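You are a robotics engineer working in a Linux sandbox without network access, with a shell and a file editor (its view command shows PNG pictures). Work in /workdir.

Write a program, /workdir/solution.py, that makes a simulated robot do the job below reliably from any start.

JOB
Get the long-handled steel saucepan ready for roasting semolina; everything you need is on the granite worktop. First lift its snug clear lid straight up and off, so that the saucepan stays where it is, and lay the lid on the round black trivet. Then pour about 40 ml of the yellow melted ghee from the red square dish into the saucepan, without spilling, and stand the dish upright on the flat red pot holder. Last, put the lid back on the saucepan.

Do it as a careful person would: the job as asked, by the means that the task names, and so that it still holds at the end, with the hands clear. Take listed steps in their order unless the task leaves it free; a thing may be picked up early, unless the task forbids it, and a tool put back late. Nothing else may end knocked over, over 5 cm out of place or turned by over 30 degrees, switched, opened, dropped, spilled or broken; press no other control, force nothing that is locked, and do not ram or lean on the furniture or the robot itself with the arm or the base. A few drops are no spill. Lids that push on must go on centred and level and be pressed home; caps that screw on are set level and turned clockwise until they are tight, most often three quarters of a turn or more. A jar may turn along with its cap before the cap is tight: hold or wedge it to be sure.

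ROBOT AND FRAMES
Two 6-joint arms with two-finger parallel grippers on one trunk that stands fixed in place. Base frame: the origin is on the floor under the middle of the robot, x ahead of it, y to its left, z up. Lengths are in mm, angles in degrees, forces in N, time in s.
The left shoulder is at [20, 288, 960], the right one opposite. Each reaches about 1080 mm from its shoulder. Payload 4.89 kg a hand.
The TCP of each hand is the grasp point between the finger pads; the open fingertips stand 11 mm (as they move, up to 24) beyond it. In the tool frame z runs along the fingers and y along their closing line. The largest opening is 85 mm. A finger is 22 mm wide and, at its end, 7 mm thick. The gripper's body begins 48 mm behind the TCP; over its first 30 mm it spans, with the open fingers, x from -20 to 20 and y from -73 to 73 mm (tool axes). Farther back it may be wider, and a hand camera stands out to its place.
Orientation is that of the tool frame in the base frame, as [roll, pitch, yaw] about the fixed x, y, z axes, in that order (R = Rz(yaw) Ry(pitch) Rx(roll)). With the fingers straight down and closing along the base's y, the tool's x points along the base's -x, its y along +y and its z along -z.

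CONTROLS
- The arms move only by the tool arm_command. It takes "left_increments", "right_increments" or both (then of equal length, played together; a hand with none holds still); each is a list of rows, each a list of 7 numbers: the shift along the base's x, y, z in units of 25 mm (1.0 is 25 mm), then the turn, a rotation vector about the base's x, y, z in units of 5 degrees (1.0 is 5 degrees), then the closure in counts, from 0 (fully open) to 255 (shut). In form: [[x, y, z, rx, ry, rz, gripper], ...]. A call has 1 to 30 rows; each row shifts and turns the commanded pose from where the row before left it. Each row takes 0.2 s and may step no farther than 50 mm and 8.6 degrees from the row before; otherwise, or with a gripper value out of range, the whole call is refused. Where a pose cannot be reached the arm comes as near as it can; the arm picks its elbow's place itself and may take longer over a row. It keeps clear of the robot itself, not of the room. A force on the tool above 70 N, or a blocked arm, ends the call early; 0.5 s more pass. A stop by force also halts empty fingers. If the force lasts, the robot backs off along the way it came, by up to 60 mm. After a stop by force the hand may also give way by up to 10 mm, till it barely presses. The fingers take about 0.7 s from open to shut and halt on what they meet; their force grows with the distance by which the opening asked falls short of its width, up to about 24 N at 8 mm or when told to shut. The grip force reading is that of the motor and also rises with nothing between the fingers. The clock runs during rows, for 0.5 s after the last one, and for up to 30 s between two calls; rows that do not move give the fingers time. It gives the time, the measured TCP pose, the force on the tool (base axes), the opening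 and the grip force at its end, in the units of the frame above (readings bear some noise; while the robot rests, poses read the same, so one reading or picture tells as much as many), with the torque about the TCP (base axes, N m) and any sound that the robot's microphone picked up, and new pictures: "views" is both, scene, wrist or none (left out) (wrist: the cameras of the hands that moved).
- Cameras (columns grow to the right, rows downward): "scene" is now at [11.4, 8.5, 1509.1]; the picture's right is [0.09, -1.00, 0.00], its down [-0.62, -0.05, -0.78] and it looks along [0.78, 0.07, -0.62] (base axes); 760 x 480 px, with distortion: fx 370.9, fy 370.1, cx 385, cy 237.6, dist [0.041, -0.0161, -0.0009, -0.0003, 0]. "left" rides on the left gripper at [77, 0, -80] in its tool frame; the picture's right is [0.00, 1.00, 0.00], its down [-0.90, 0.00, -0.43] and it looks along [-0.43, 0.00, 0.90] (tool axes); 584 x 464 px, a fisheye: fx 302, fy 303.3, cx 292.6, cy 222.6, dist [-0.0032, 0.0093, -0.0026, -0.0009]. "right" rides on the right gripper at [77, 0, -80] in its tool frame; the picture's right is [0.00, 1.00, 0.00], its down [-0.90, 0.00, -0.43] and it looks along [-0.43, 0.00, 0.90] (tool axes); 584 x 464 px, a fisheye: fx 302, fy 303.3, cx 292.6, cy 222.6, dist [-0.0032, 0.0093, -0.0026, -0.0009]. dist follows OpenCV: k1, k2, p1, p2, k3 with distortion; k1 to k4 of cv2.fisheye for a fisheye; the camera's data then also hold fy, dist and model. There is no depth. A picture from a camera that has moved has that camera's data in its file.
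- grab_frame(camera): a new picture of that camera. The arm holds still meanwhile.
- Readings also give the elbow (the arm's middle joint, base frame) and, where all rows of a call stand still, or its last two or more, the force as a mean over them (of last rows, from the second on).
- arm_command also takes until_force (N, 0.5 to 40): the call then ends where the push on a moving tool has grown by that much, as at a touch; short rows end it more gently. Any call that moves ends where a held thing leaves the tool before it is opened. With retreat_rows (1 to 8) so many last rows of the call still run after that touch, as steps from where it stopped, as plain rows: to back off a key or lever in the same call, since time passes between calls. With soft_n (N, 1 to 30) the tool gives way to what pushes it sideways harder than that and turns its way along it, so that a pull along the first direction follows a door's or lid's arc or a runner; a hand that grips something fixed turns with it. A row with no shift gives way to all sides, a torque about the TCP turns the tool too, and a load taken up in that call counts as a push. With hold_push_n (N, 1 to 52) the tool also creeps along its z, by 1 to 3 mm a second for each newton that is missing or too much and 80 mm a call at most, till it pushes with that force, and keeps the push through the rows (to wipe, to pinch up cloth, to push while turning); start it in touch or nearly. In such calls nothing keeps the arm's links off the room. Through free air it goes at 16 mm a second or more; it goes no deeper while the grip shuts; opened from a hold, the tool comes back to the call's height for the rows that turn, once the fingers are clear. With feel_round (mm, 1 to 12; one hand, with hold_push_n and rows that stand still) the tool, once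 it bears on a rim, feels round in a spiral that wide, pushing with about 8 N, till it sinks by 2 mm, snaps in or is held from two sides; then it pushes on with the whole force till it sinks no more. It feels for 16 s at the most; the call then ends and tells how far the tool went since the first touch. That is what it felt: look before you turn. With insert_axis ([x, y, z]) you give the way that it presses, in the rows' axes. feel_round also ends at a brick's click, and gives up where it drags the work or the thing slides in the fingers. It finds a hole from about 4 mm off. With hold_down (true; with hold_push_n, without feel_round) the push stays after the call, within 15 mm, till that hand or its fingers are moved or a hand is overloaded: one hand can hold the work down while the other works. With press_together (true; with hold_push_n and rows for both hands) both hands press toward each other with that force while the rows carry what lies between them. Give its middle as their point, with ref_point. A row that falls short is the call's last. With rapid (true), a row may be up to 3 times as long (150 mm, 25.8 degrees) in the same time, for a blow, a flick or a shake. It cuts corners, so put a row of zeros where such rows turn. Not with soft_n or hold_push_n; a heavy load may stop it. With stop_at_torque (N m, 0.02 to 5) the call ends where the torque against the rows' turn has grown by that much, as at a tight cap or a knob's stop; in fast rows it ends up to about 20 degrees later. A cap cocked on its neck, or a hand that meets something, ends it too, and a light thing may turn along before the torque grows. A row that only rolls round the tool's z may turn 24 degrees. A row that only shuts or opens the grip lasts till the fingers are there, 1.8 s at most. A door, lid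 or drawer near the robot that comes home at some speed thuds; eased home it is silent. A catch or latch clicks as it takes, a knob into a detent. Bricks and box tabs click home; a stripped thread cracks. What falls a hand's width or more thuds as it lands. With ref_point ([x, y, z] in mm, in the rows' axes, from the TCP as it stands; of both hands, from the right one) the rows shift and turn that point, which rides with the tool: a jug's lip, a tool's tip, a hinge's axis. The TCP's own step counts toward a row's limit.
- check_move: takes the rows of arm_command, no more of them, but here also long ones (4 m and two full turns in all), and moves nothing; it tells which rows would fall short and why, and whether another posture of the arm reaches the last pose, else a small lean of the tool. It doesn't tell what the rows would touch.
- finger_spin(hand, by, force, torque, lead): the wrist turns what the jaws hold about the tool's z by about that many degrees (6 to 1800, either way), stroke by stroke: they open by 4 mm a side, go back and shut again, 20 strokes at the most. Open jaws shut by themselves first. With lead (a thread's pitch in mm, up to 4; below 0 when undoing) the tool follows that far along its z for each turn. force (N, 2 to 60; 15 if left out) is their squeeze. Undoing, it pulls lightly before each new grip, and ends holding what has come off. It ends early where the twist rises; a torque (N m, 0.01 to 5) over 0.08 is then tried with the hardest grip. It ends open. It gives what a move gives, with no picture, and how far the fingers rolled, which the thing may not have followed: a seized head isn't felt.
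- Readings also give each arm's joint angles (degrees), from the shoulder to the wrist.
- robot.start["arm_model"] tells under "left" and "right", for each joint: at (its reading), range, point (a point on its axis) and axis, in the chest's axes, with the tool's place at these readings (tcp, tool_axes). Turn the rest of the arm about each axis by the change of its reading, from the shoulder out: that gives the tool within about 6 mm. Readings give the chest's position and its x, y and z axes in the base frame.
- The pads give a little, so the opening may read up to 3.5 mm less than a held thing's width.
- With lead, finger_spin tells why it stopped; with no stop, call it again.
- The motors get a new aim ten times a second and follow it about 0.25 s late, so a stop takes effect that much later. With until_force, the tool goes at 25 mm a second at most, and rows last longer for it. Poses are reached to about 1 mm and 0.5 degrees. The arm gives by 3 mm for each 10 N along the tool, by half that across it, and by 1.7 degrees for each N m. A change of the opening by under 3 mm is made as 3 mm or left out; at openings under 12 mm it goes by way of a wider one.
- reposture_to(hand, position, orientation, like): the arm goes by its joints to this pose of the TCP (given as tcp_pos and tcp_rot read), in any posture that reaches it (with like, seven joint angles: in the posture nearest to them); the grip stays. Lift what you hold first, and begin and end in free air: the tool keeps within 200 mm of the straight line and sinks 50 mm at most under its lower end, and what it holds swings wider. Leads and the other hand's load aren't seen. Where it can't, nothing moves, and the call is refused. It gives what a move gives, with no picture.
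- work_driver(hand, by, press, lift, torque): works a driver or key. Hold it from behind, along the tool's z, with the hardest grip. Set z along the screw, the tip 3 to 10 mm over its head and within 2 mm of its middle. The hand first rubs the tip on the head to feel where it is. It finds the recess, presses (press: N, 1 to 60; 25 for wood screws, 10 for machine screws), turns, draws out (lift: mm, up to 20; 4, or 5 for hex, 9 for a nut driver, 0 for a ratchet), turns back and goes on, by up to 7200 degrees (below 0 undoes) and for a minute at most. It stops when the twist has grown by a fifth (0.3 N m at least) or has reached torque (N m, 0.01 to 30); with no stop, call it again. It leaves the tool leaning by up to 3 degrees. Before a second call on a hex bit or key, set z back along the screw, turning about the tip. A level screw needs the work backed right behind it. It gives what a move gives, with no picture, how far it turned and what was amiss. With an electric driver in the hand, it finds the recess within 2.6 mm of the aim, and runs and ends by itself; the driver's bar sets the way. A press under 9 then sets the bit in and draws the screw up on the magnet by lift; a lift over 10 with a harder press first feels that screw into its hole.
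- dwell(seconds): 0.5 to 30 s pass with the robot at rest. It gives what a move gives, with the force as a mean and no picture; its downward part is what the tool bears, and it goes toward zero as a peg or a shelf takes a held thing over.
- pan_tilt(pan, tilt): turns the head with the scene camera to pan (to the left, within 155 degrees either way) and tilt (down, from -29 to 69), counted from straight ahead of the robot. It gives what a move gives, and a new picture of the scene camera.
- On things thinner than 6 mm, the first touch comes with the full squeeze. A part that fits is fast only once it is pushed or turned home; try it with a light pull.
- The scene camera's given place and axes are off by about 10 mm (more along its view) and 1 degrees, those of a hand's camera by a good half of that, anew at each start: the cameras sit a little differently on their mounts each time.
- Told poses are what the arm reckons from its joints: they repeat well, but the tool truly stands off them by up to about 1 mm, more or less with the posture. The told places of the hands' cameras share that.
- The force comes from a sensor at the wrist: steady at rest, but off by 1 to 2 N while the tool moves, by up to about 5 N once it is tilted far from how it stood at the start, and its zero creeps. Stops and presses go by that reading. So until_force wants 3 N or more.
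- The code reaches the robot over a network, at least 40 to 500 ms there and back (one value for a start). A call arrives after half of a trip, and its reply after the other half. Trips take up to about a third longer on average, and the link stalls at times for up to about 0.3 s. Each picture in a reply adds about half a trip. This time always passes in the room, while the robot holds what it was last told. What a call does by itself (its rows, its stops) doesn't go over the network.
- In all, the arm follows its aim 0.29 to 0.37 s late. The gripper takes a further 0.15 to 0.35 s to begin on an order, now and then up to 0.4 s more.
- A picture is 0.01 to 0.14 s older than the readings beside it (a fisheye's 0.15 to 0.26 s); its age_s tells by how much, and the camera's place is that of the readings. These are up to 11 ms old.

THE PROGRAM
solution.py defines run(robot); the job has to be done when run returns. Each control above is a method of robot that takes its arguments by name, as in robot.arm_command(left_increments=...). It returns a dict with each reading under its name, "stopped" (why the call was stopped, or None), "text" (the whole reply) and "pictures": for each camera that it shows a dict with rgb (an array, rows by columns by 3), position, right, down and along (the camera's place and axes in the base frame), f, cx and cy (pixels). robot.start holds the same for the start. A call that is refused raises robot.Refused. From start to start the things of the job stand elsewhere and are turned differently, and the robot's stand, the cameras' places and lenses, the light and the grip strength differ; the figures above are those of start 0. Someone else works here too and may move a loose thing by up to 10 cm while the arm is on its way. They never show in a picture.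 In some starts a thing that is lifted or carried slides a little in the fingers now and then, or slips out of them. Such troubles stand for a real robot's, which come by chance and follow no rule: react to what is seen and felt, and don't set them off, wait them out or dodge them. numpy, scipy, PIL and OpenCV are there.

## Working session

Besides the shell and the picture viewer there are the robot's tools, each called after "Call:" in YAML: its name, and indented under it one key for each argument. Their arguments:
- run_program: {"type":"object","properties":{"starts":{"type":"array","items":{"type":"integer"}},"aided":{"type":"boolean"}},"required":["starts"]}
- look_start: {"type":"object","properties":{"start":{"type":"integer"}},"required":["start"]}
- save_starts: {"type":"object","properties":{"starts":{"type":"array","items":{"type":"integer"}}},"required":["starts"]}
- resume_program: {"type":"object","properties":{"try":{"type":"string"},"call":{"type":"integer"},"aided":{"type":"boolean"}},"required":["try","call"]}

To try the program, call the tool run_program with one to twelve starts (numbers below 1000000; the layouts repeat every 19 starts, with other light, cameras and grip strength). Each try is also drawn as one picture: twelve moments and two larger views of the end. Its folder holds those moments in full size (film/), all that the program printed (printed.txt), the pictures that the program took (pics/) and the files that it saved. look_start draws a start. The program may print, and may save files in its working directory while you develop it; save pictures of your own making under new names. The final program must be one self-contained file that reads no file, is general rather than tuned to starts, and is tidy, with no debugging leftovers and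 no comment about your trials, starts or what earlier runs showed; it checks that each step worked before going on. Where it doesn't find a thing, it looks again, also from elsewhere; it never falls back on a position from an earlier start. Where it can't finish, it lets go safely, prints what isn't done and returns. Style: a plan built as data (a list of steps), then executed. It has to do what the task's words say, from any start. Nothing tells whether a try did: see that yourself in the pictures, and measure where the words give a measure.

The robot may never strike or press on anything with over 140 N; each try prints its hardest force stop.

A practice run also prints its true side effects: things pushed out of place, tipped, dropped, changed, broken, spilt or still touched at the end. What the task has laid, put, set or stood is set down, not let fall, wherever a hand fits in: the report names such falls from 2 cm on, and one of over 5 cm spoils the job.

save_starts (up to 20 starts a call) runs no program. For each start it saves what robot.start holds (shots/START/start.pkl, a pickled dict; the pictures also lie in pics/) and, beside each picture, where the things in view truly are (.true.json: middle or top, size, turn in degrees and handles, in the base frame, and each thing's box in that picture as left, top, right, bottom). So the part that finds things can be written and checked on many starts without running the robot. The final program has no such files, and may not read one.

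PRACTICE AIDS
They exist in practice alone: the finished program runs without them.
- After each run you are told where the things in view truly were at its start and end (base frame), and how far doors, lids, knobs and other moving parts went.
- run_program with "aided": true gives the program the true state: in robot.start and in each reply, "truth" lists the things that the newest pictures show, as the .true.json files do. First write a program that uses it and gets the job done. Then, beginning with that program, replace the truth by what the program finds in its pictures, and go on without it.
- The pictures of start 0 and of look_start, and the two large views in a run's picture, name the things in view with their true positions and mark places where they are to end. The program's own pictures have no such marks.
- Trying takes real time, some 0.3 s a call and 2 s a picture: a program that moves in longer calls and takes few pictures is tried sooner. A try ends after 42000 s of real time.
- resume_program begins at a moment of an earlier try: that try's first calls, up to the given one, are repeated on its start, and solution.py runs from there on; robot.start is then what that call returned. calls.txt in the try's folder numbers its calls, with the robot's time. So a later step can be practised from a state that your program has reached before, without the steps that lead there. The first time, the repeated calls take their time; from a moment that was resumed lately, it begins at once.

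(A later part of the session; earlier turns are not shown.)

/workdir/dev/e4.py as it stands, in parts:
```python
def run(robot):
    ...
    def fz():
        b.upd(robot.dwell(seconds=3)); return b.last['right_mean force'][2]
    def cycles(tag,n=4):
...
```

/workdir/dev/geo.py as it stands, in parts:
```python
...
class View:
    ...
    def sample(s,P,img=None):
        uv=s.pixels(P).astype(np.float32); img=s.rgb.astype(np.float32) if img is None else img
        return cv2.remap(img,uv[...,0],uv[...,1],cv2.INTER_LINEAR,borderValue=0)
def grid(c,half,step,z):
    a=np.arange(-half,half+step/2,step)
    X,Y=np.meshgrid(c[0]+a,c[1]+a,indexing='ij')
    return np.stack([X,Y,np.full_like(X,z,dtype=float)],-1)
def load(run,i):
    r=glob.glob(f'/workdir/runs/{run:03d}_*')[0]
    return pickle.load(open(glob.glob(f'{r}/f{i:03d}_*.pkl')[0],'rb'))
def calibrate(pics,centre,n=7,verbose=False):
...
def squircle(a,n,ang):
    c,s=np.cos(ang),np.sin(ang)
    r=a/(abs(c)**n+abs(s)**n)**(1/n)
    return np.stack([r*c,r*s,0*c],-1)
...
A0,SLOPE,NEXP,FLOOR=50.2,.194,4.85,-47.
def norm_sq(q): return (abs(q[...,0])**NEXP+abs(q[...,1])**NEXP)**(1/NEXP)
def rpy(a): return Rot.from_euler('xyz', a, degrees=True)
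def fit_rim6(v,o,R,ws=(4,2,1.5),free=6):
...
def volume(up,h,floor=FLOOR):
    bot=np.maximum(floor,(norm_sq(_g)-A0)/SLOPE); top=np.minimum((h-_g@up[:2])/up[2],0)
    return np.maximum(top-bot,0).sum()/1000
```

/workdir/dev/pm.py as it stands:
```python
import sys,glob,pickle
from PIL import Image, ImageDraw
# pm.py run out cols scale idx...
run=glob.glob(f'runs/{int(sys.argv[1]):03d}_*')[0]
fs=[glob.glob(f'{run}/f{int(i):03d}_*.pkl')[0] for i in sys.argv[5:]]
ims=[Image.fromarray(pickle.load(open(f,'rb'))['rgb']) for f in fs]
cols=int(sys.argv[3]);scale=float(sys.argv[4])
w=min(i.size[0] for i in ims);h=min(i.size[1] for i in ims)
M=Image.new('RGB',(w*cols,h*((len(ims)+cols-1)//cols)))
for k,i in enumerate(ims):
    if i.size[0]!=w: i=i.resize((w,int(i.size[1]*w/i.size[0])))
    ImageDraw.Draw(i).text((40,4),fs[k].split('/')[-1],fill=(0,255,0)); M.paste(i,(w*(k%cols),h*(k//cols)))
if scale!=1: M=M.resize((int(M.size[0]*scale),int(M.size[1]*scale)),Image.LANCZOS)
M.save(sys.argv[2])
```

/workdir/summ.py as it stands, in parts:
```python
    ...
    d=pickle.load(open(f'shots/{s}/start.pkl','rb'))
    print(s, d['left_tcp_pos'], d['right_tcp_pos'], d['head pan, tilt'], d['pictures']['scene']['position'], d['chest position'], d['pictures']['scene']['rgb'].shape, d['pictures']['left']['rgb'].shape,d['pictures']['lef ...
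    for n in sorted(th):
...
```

```bash
cd /workdir; python3 - <<'E'
import glob,os,pickle
for r in ('005_start0','006_start7'):
    prev=None;out=[]
    for f in sorted(glob.glob(f'runs/{r}/f*right*.pkl')):
        t=pickle.load(open(f,'rb'))['state']['time_s']; m=os.path.getmtime(f)
        if prev: out.append(f"{os.path.basename(f)[1:-4].replace('_right','')}: {t-prev[0]:.0f}s/{m-prev[1]:.0f}")
        prev=(t,m)
    print(r,' | '.join(out))
E
python3 dev/pm.py 6 v.png 4 0.8 3 6 8 9 11 14 20 22 31 33 36 50
```

```text
005_start0 001_: 4s/5 | 002_grip: 2s/4 | 003_lifted: 7s/12 | 006_t0: 22s/42 | 008_t20: 7s/14 | 010_t35: 6s/38 | 012_t45: 6s/37 | 014_t48: 5s/33 | 016_t51: 5s/25 | 018_t54: 6s/115 | 020_t57: 5s/139 | 022_t57: 6s/177 | 024_t60: 5s/153 | 026_t60: 5s/150 | 028_t45: 6s/169 | 030_t20: 8s/181 | 032_t0: 7s/166 | 034_t60: 11s/282 | 036_t64: 6s/182 | 038_t68: 6s/184 | 040_t68: 5s/155 | 042_t45: 7s/212 | 044_t20: 8s/211 | 046_t0: 7s/212 | 048_t72: 13s/386 | 050_t76: 6s/167 | 052_t80: 6s/163 | 054_t85: 5s/185 | 056_t85: 5s/181 | 058_t0: 9s/287 | 060_: 17s/592 | 061_view: 3s/132 | 062_view: 3s/116 | 063_view: 5s/192
006_start7 001_view: 4s/5 | 002_view: 4s/6 | 003_above: 3s/4 | 004_full: 53s/86 | 005_restfull: 7s/11 | 006_t0: 11s/25 | 007_t20: 6s/33 | 008_t30: 4s/41 | 009_t40: 4s/66 | 010_t40: 4s/72 | 011_t40: 4s/71 | 012_t30: 4s/59 | 013_t20: 4s/44 | 014_t0: 5s/27 | 015_after40: 59s/116 | 016_restafter40: 7s/11 | 017_t0: 11s/26 | 018_t20: 6s/51 | 019_t30: 4s/43 | 020_t46: 5s/116 | 021_t46: 4s/111 | 022_t46: 4s/113 | 023_t30: 5s/155 | 024_t20: 4s/139 | 025_t0: 6s/154 | 026_after46: 59s/1196 | 027_restafter46: 6s/138 | 028_t0: 11s/241 | 029_t20: 6s/94 | 030_t30: 4s/102 | 031_t52: 6s/158 | 032_t52: 4s/104 | 033_t52: 4s/103 | 034_t30: 6s/142 | 035_t20: 4s/106 | 036_t0: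 6s/131 | 037_after52: 60s/1300 | 038_restafter52: 6s/148 | 039_t0: 11s/261 | 040_t20: 5s/137 | 041_t30: 4s/107 | 042_t75: 8s/220 | 043_t75: 4s/97 | 044_t75: 4s/99 | 045_t30: 8s/215 | 046_t20: 4s/119 | 047_t0: 6s/147 | 048_after75: 59s/1607 | 049_restafter75: 6s/169
```

View /workdir/v.png

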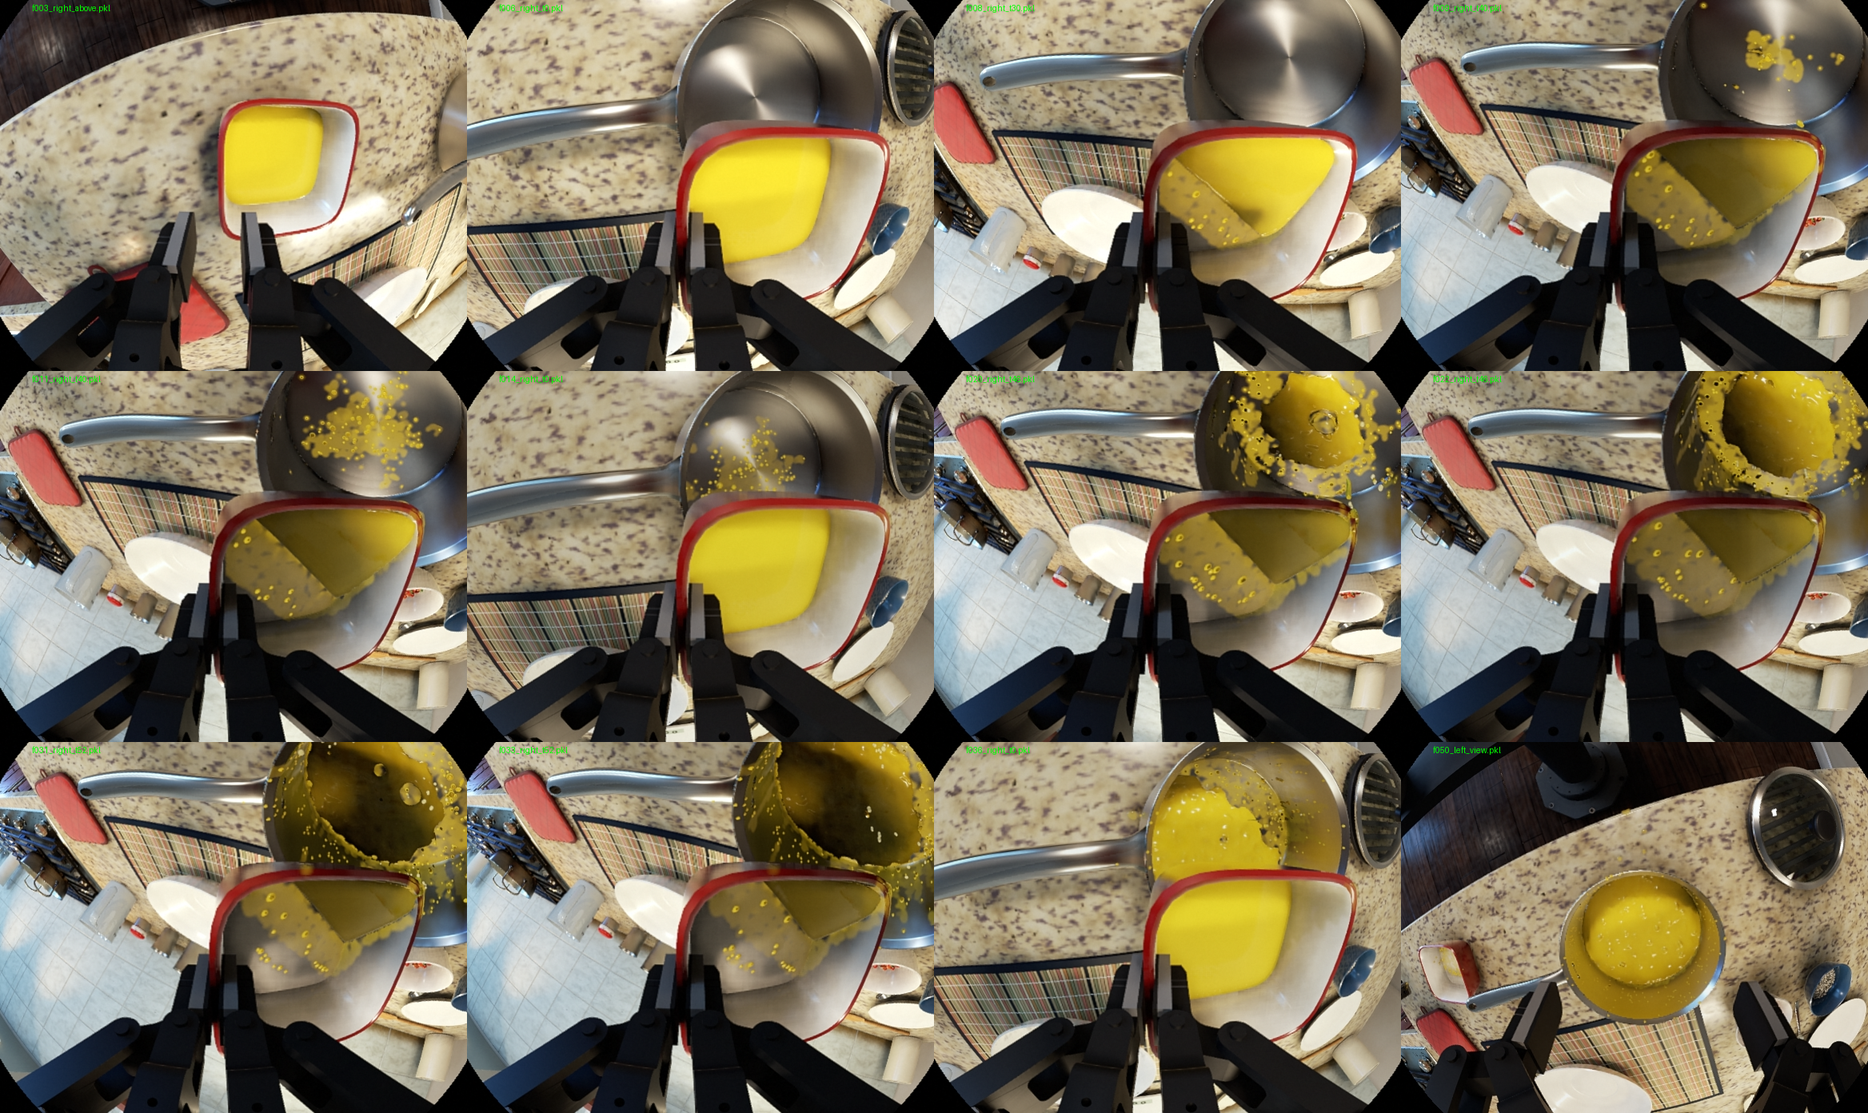

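```bash
cd /workdir; cat >> dev/geo.py <<'E'
def contour(up,h,floor=-48.):
    """wall part of the level line"""
    ang=np.radians(np.arange(0,360,2.)); u=squircle(1,NEXP,ang); k=u@up
    z=(h-A0*k)/(SLOPE*k+up[2]); P=u*(A0+SLOPE*z)[:,None]; P[:,2]=z
    return P,(z>floor+.5)&(z<-3)
def level(v,o,R,lo=-56,hi=-20):
    up=R.inv().apply([0,0,1]); c=cv2.GaussianBlur(v.rgb.astype(np.float32),(0,0),.5); y=(c[...,1]-c[...,2])/(c[...,1]+c[...,2]+5)
    hs=np.arange(lo,hi,.2); C=[contour(up,h) for h in hs]; P=np.array([c[0] for c in C]); ok=np.array([c[1] for c in C])
    cam=R.inv().apply(v.pos-o); hit=P+(cam-P)*(P[...,2]/(P[...,2]-cam[2]))[...,None]; ok&=norm_sq(hit)<A0-1.5
    W=R.apply(P.reshape(-1,3)).reshape(P.shape)+o
    prof=v.sample(W,y); br=v.sample(W,c[...,0]); ok&=br>45
    d=prof[:-6]-prof[6:]; okk=ok[:-6]&ok[6:]
    s=np.where(okk,d,0).sum(1)/np.maximum(okk.sum(1),25); k=s.argmax(); w=np.maximum(s-.6*s[k],0)*(abs(np.arange(len(s))-k)<10)
    return (hs[3:-3]*w).sum()/w.sum(),s[k],okk[k].sum()
E
cat > t.py <<'E'
import sys,time,os; sys.path.insert(0,'dev')
from geo import *
np.set_printoptions(suppress=True,linewidth=150,precision=2)
Rg=rpy([11,0,0])*rpy([180,0,180]); pg=np.array([0,-52,0.])
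m=calibrate([load(6,i) for i in (0,1,2,3)],(560,-235),6,True)
for f in sorted(glob.glob('runs/006*/f*right*.pkl')):
    p=pickle.load(open(f,'rb')); v=View(p,m); st=p['state']; n=os.path.basename(f)
    if 'view' in n or 'above' in n: R=rpy([0,0,-15]); o=np.array([553,-235,951.7])
    else:
        Rt=rpy(st['right_tcp_rot']); R=Rt*Rg.inv(); o=np.array(st['right_tcp_pos'])-R.apply(pg)
    o2,R2,k,e=fit_rim6(v,o,R); up=R2.inv().apply([0,0,1]); h,s,c=level(v,o2,R2)
    print(n[1:-4].replace('_right',''),st['time_s'],'tilt %.1f h %.2f s %.2f n %d V %.1f lip %.1f'%(np.degrees(np.arccos(up[2])),h,s,c,volume(up,h,-48),(squircle(A0,NEXP,np.linspace(0,6.28,200))@up).min()),R.inv().apply(o2-o),(R.inv()*R2).as_rotvec(degrees=True),st.get('right_mean force',[0,0,''])[2],st.get('left_mean force',[0,0,''])[2])
E
python3 t.py
```

```text
16 847 [ 5.69  2.6   9.57  0.17  0.99 -0.45] 0.267 0.82
4 1046 [ 5.84  2.55  9.54  0.17  0.98 -0.46] 0.287 0.82
000_view 26.2 tilt 0.4 h -38.81 s 0.06 n 180 V 60.8 lip -0.4 [-2.25  0.3   4.1 ] [0.27 0.27 0.18] -0.13 0.57
001_view 30.1 tilt 0.1 h -37.00 s 0.07 n 180 V 73.3 lip -0.1 [-1.7   0.19  2.47] [-0.06 -0.13  0.09] -0.96 0.47
002_view 34.4 tilt 0.3 h -36.59 s 0.14 n 118 V 76.2 lip -0.3 [-2.52  0.57  0.99] [-0.31  0.14  0.42] -0.67 0.22
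003_above 37.6 tilt 0.3 h -36.59 s 0.12 n 110 V 76.3 lip -0.3 [-1.21 -0.29  1.49] [ 0.07  0.26 -0.32]  
004_full 90.6 tilt 0.7 h -36.38 s 0.19 n 99 V 77.7 lip -0.6 [-1.08  0.38  2.39] [0.65 0.18 0.19] -3.87 0.08
005_restfull 97.2 tilt 0.2 h -36.30 s 0.20 n 90 V 78.3 lip -0.2 [-1.14  0.94  1.2 ] [-0.39 -0.2   0.27] -0.46 0.09
006_t0 108.5 tilt 1.8 h -36.04 s 0.17 n 104 V 80.1 lip -1.6 [-0.38 -0.07  1.46] [ 1.71 -0.12 -0.45] -3.43 0.37
007_t20 114.0 tilt 19.4 h -37.26 s 0.14 n 62 V 63.7 lip -20.5 [-1.62 -0.95  3.88] [-0.08  0.55  1.21] -3.77 0.26
008_t30 118.4 tilt 29.7 h -37.53 s 0.17 n 52 V 60.2 lip -30.5 [-1.81 -1.02  4.  ] [-0.07  0.43  1.37] -4.02 0.2
009_t40 122.9 tilt 101.4 h -48.97 s 0.04 n 20 V 375.5 lip -60.2 [-33.95  -3.47  69.92] [-22.85 -60.96   5.15] -4.44 0.2
010_t40 126.5 tilt 39.2 h -38.62 s 0.18 n 36 V 54.4 lip -38.9 [-0.99  0.64  2.14] [ 1.96 -0.6  -0.2 ] -4.41 0.25
011_t40 130.1 tilt 38.9 h -38.77 s 0.14 n 37 V 53.7 lip -38.6 [-0.99 -0.09  2.12] [ 1.85 -0.11  0.27] -4.02 0.24
012_t30 134.6 tilt 29.6 h -38.14 s 0.16 n 51 V 56.9 lip -30.3 [-1.84 -0.89  4.34] [-0.23  0.53  1.37] -4.65 0.24
013_t20 139.0 tilt 20.9 h -35.96 s 0.13 n 66 V 71.5 lip -21.9 [-1.01 -1.07  2.48] [-1.99  0.99  0.91] -4.62 0.28
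014_t0 144.4 tilt 2.1 h -36.38 s 0.16 n 101 V 77.6 lip -1.8 [-0.3  -0.35  1.19] [ 2.07 -0.02 -0.1 ] -3.55 0.3
015_after40 203.8 tilt 0.9 h -36.92 s 0.18 n 103 V 73.9 lip -0.8 [-1.12 -0.    1.94] [0.73 0.   0.1 ] -4.52 0.76
016_restafter40 210.4 tilt 0.2 h -36.85 s 0.19 n 90 V 74.4 lip -0.3 [-1.14  0.53  1.03] [-0.31 -0.32  0.21] -0.26 0.81
017_t0 221.5 tilt 2.0 h -36.54 s 0.17 n 101 V 76.5 lip -1.9 [-0.71  0.06  1.38] [ 1.68 -0.19 -0.44] -3.86 0.93
018_t20 227.0 tilt 19.7 h -38.37 s 0.15 n 58 V 56.8 lip -20.8 [-1.54 -1.05  3.46] [-0.01  0.45  1.14] -4.84 0.95
019_t30 231.4 tilt 29.8 h -38.88 s 0.17 n 50 V 53.1 lip -30.5 [-1.89 -0.95  4.06] [-0.11  0.43  1.4 ] -4.37 0.86
020_t46 236.5 tilt 45.6 h -42.64 s 0.13 n 30 V 37.7 lip -44.0 [-1.85 -0.17  2.98] [ 0.69 -0.17  0.31] -4.96 0.87
021_t46 240.1 tilt 45.5 h -42.48 s 0.10 n 30 V 38.3 lip -43.8 [-1.51  0.25  2.44] [ 1.06 -0.26 -0.12] -4.61 0.9
022_t46 243.8 tilt 45.7 h -43.25 s 0.16 n 29 V 35.4 lip -44.0 [-1.78  0.05  3.45] [ 0.53 -0.08  0.41] -4.12 0.87
023_t30 248.8 tilt 29.7 h -42.07 s 0.16 n 47 V 38.3 lip -30.5 [-1.84 -0.95  3.94] [-0.16  0.35  1.37] -3.76 0.86
024_t20 253.2 tilt 19.9 h -40.72 s 0.14 n 53 V 43.7 lip -20.9 [-1.79 -1.02  3.63] [0.   0.4  1.21] -3.85 0.84
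025_t0 258.7 tilt 0.8 h -39.28 s 0.16 n 94 V 57.6 lip -0.7 [-0.83 -0.11  2.06] [ 1.06  0.03 -0.7 ] -3.29 0.89
026_after46 318.0 tilt 1.0 h -39.39 s 0.17 n 104 V 56.8 lip -0.9 [-0.8   0.15  2.8 ] [0.78 0.17 0.15] -3.96 0.75
027_restafter46 324.3 tilt 0.2 h -39.27 s 0.18 n 90 V 57.7 lip -0.2 [-0.74  0.83  1.  ] [-0.37 -0.05  0.25] -0.59 0.72
028_t0 335.4 tilt 2.2 h -38.89 s 0.16 n 104 V 60.2 lip -1.9 [-0.25 -0.53  1.32] [ 2.06  0.03 -0.08] -3.58 0.74
029_t20 340.9 tilt 20.6 h -39.16 s 0.25 n 55 V 52.1 lip -21.7 [-1.11 -1.05  3.59] [-0.7  -0.2   1.25] -4.11 0.75
030_t30 345.3 tilt 29.6 h -41.89 s 0.15 n 47 V 39.0 lip -30.4 [-1.36 -0.67  4.05] [-0.1   0.5   1.43] -4.72 0.68
031_t52 350.9 tilt 51.9 h -42.00 s 0.11 n 23 V 39.9 lip -48.4 [-1.53 -0.1   4.22] [-0.25  0.13  0.71] -4.81 0.64
032_t52 354.6 tilt 51.9 h -47.29 s 0.11 n 22 V 23.0 lip -48.4 [-1.63 -0.24  4.35] [-0.4   0.39  0.88] -4.82 0.65
033_t52 358.2 tilt 52.3 h -47.72 s 0.09 n 22 V 21.8 lip -48.7 [-1.77 -0.35  4.64] [-0.4   0.28  0.91] -4.32 0.65
034_t30 363.8 tilt 29.7 h -45.14 s 0.13 n 42 V 26.7 lip -30.5 [-1.65 -1.03  4.  ] [0.03 0.51 1.48] -4.59 0.68
035_t20 368.2 tilt 19.8 h -43.43 s 0.12 n 48 V 30.6 lip -20.9 [-1.18 -0.81  3.56] [-0.04  0.37  1.12] -3.46 0.72
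036_t0 373.7 tilt 2.2 h -40.73 s 0.14 n 107 V 47.5 lip -1.9 [-0.35 -0.04  1.17] [ 1.97  0.   -0.14] -2.57 0.82
037_after52 433.2 tilt 0.7 h -40.64 s 0.17 n 96 V 48.3 lip -0.8 [-0.97  0.02  2.75] [0.42 0.72 0.08] -3.54 0.75
038_restafter52 439.7 tilt 0.2 h -41.05 s 0.17 n 94 V 45.5 lip -0.2 [-1.03  0.26  1.56] [-0.1  -0.23  0.19] -0.86 0.77
039_t0 450.9 tilt 1.6 h -41.00 s 0.15 n 104 V 45.8 lip -1.4 [-0.32 -0.31  2.09] [ 1.5  -0.12 -0.38] -4.04 0.69
040_t20 456.3 tilt 20.8 h -41.43 s 0.25 n 51 V 40.1 lip -21.9 [-1.36 -0.95  3.51] [-1.33 -0.06  0.9 ] -4.12 0.84
041_t30 460.7 tilt 30.7 h -44.60 s 0.12 n 43 V 28.8 lip -31.4 [-1.26 -0.76  3.27] [-0.73 -0.41  1.63] -3.61 0.88
042_t75 468.6 tilt 63.6 h -51.46 s 0.05 n 10 V 12.4 lip -55.1 [-9.09 -2.7  26.48] [11.8   4.69  2.09] -5.35 0.85
043_t75 472.2 tilt 74.9 h -47.13 s 0.01 n 3 V 18.1 lip -59.4 [-2.07 -0.37  5.21] [ 0.43 -0.05  1.58] -6.56 0.83
044_t75 475.9 tilt 74.8 h -46.94 s 0.01 n 3 V 18.6 lip -59.4 [-2.57 -0.63  5.7 ] [-0.34  0.27  0.94] -5.69 0.85
045_t30 483.8 tilt 31.0 h -55.20 s 0.07 n 23 V 5.2 lip -31.7 [-1.35 -0.75  3.45] [-0.59 -0.52  1.72] -3.65 0.87
046_t20 488.2 tilt 20.5 h -51.30 s 0.08 n 31 V 7.4 lip -21.5 [-1.13 -1.11  3.21] [-0.49 -0.53  1.03] -3.93 0.83
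047_t0 493.7 tilt 1.2 h -42.86 s 0.02 n 98 V 33.3 lip -1.1 [-0.72 -0.27  2.2 ] [ 1.18  0.03 -0.63] -3.12 1.03
048_after75 552.8 tilt 1.2 h -45.57 s 0.02 n 105 V 15.6 lip -1.1 [-1.01  0.05  1.42] [0.85 0.12 0.24] -3.54 0.89
049_restafter75 559.3 tilt 0.2 h -47.00 s 0.08 n 38 V 6.3 lip -0.2 [-1.06  1.09  1.94] [-0.28  0.05  0.33] -0.66 0.89
```

```bash
cd /workdir; cat >> dev/geo.py <<'E'
import json
def shot(s):
    d=pickle.load(open(f'/workdir/shots/{s}/start.pkl','rb')); th={}
    for c in ['left','right','scene']:
        for t in json.load(open(f'/workdir/shots/{s}/pics/000_{c}.true.json'))['things']: th[t['name']]=t
    return d,th
E
cat > t.py <<'E'
import sys; sys.path.insert(0,'dev')
from geo import *
np.set_printoptions(suppress=True,linewidth=150,precision=1)
def Rz(a): return rpy([0,0,a])
def margin(p,R,side=-1):
    W=p-242*R.apply([0,0,1]); w=W[:2]-[60,420*side]; r=np.hypot(*w)
    az=np.arctan2(w[1],w[0])+side*np.arcsin(134/r); er=np.array([np.cos(az),np.sin(az),0]); n=np.array([-er[1],er[0],0])
    z=R.apply([0,0,1]); a=np.cross(z,n); s=np.linalg.norm(a); a/=s
    W1=np.array([w@er[:2],W[2]-960])-100*np.array([a@er,a[2]])
    x=R.apply([1,0,0]); q6=np.degrees(np.arctan2(np.cross(-a,x)@z,-a@x))
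    return 817-np.hypot(*W1),np.degrees(np.arcsin(s)),q6
p=load(5,52)['state']; print(margin(np.array(p['right_tcp_pos']),rpy(p['right_tcp_rot'])),p['right_joint angles'])
e=np.array([-1,1,0])/2**.5; ax=np.cross([0,0,1],e)
tops=[]
for s in range(19):
    d,th=shot(s); D=th['red square dish']; pan=np.array(th['saucepan lid']['centre'])
    v=View(d['pictures']['right']); o=np.array(D['centre']);o[2]=951.7
    c=v.rgb.astype(np.float32); red=(c[...,0]-c[...,1])/(c[...,0]+c[...,1]+20)
    ring=Rz(D['yaw']).apply(squircle(52,NEXP,np.linspace(0,6.28,60)))
    sh=grid((0,0),16,1,0).reshape(-1,3); sc=v.sample(o+sh[:,None]+ring,red).sum(1); o=o+sh[sc.argmax()]
    o,R,k,er=fit_rim6(v,o,Rz(D['yaw']),ws=(3,2)); h=level(v,o,R)[0]
    line=f'{s} level {h:.1f} '
    for lean in (0,10,20):
        Rg=rpy([11,0,0])*rpy([0,-lean,0])*rpy([180,0,180]); best=[]
        for head in range(-180,180,15):
            ms=[]
            for t in (0,20,40,62):
                Rd=Rz(head)*Rot.from_rotvec(ax*t,degrees=True); z=max(1012,1062-t*1.2)
                ms.append(margin(np.array([pan[0],pan[1],z])+Rd.apply(np.array([0,-52,0])-e*63),Rd*Rg))
            ms=np.array(ms); 
            if ms[:,1].min()>25 and abs(ms[:,2]).max()<165: best.append((round(ms[:,0].min()),head))
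        line+=f' lean{lean} {sorted(best)[::-1][:2]}'
    print(line)
d,th=shot(9); v=View(d['pictures']['right']); cv2.imwrite('v.png',np.hstack([cv2.resize(d['pictures']['scene']['rgb'][120:340,280:720],None,fx=2,fy=2,interpolation=cv2.INTER_CUBIC),d['pictures']['right']['rgb'][:440]])[...,::-1])
E
python3 t.py
```

```text
(np.float64(57.333549500697586), np.float64(22.038714721336476), np.float64(17.705421007945954)) [46.7, 48.7, 0.0, 43.3, 75.6, 158.0, 17.7]
0 level nan  lean0 [(108, 0), (103, -15)] lean10 [(147, 0), (141, -15)] lean20 [(184, 0), (158, 15)]
1 level -38.0  lean0 [(16, 0), (-21, 15)] lean10 [(50, 0), (20, 15)] lean20 [(76, 0), (59, 15)]
2 level -37.1  lean0 [(77, -15), (68, 0)] lean10 [(115, -15), (108, 0)] lean20 [(146, 0), (119, 15)]
3 level nan  lean0 [(141, 0), (105, 15)] lean10 [(178, 0), (148, 15)] lean20 [(212, 0), (189, 15)]
4 level nan  lean0 [(84, 0), (62, -15)] lean10 [(122, 0), (99, -15)] lean20 [(157, 0), (132, 15)]
5 level -23.5  lean0 [(176, 0), (173, -15)] lean10 [(216, 0), (212, -15)] lean20 [(254, 0), (228, 15)]
6 level nan  lean0 [(117, 0), (81, 15)] lean10 [(152, 0), (123, 15)] lean20 [(163, 15), (134, 30)]
7 level -38.2  lean0 [(146, 0), (126, -15)] lean10 [(184, 0), (164, -15)] lean20 [(221, 0), (196, 15)]
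8 level -47.3  lean0 [(108, 0), (103, -15)] lean10 [(147, 0), (141, -15)] lean20 [(184, 0), (158, 15)]
9 level -38.4  lean0 [(143, -15), (129, 0)] lean10 [(182, -15), (170, 0)] lean20 [(209, 0), (181, 15)]
10 level -41.8  lean0 [(212, -15), (197, 0)] lean10 [(253, -15), (238, 0)] lean20 [(278, 0), (251, 15)]
11 level nan  lean0 [(108, 0), (103, -15)] lean10 [(147, 0), (141, -15)] lean20 [(184, 0), (158, 15)]
12 level -36.4  lean0 [(86, -15), (75, 0)] lean10 [(124, -15), (115, 0)] lean20 [(153, 0), (126, 15)]
13 level nan  lean0 [(146, 0), (126, -15)] lean10 [(184, 0), (164, -15)] lean20 [(221, 0), (196, 15)]
14 level -35.2  lean0 [(127, 0), (94, 15)] lean10 [(165, 0), (136, 15)] lean20 [(176, 15), (147, 30)]
15 level -35.4  lean0 [(115, -15), (89, 0)] lean10 [(153, -15), (130, 0)] lean20 [(169, 0), (141, 15)]
16 level -36.3  lean0 [(166, -15), (133, 0)] lean10 [(203, -15), (175, 0)] lean20 [(215, 0), (186, 15)]
17 level -35.6  lean0 [(56, 0), (54, -15)] lean10 [(95, 0), (91, -15)] lean20 [(132, 0), (105, 15)]
18 level -33.7  lean0 [(77, -15), (68, 0)] lean10 [(115, -15), (108, 0)] lean20 [(146, 0), (119, 15)]/workdir/dev/geo.py:130: RuntimeWarning: invalid value encountered in scalar divide
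  return (hs[3:-3]*w).sum()/w.sum(),s[k],okk[k].sum()
numpy/_core/fromnumeric.py:3860: RuntimeWarning: Mean of empty slice.
  return _methods._mean(a, axis=axis, dtype=dtype,
numpy/_core/_methods.py:144: RuntimeWarning: invalid value encountered in scalar divide
  ret = ret.dtype.type(ret / rcount)
```

View /workdir/v.png

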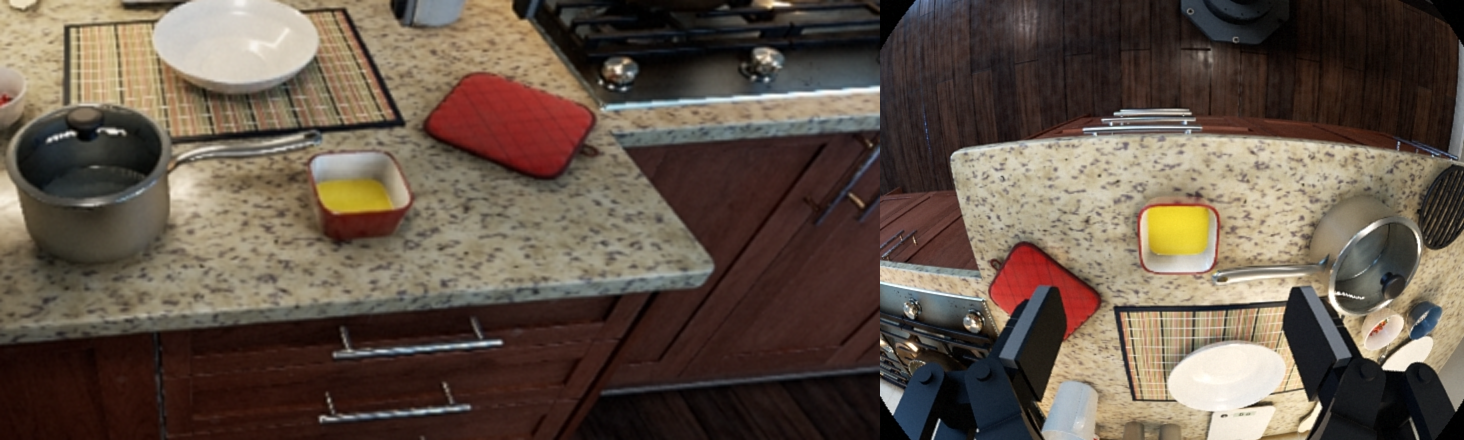

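```bash
cd /workdir; cat > t.py <<'E'
import sys; sys.path.insert(0,'dev')
from geo import *
mL,mR=pickle.load(open('m0.pkl','rb'))
def L2(i,cam): return load(2,i)['pictures'][cam]
def polar(v,c,z,r0=74,r1=100):
    a=np.radians(np.arange(0,360,.25)); r=np.arange(r1,r0,-.25)
    P=np.stack([c[0]+r[:,None]*np.cos(a),c[1]+r[:,None]*np.sin(a),np.full((len(r),len(a)),z)],-1)
    im=v.sample(P).astype(np.uint8).copy()
    for rr in (80,85,90): im[int((r1-rr)*4),::12]=(0,255,0)
    return np.vstack([im,np.zeros((4,im.shape[1],3),np.uint8)])
c=(649.4,99.4)
o=[polar(View(L2(14,'left'),mL),c,997.),polar(View(L2(11,'left'),mL),c,997.),polar(View(load(5,6),mR),(650.3,100),997.),polar(View(load(5,10),mR),(650.3,100),997.),
 polar(View(L2(5,'left'),mL),c,1000.),polar(View(L2(11,'left'),mL),c,1107.5),polar(View(L2(13,'left'),mL),(581.5,544.4),932.),polar(View(L2(12,'left'),mL),(581.5,544.4),916.)]
cv2.imwrite('v.png',np.vstack(o)[...,::-1])
E
python3 t.py
```

```text
(no output)
```

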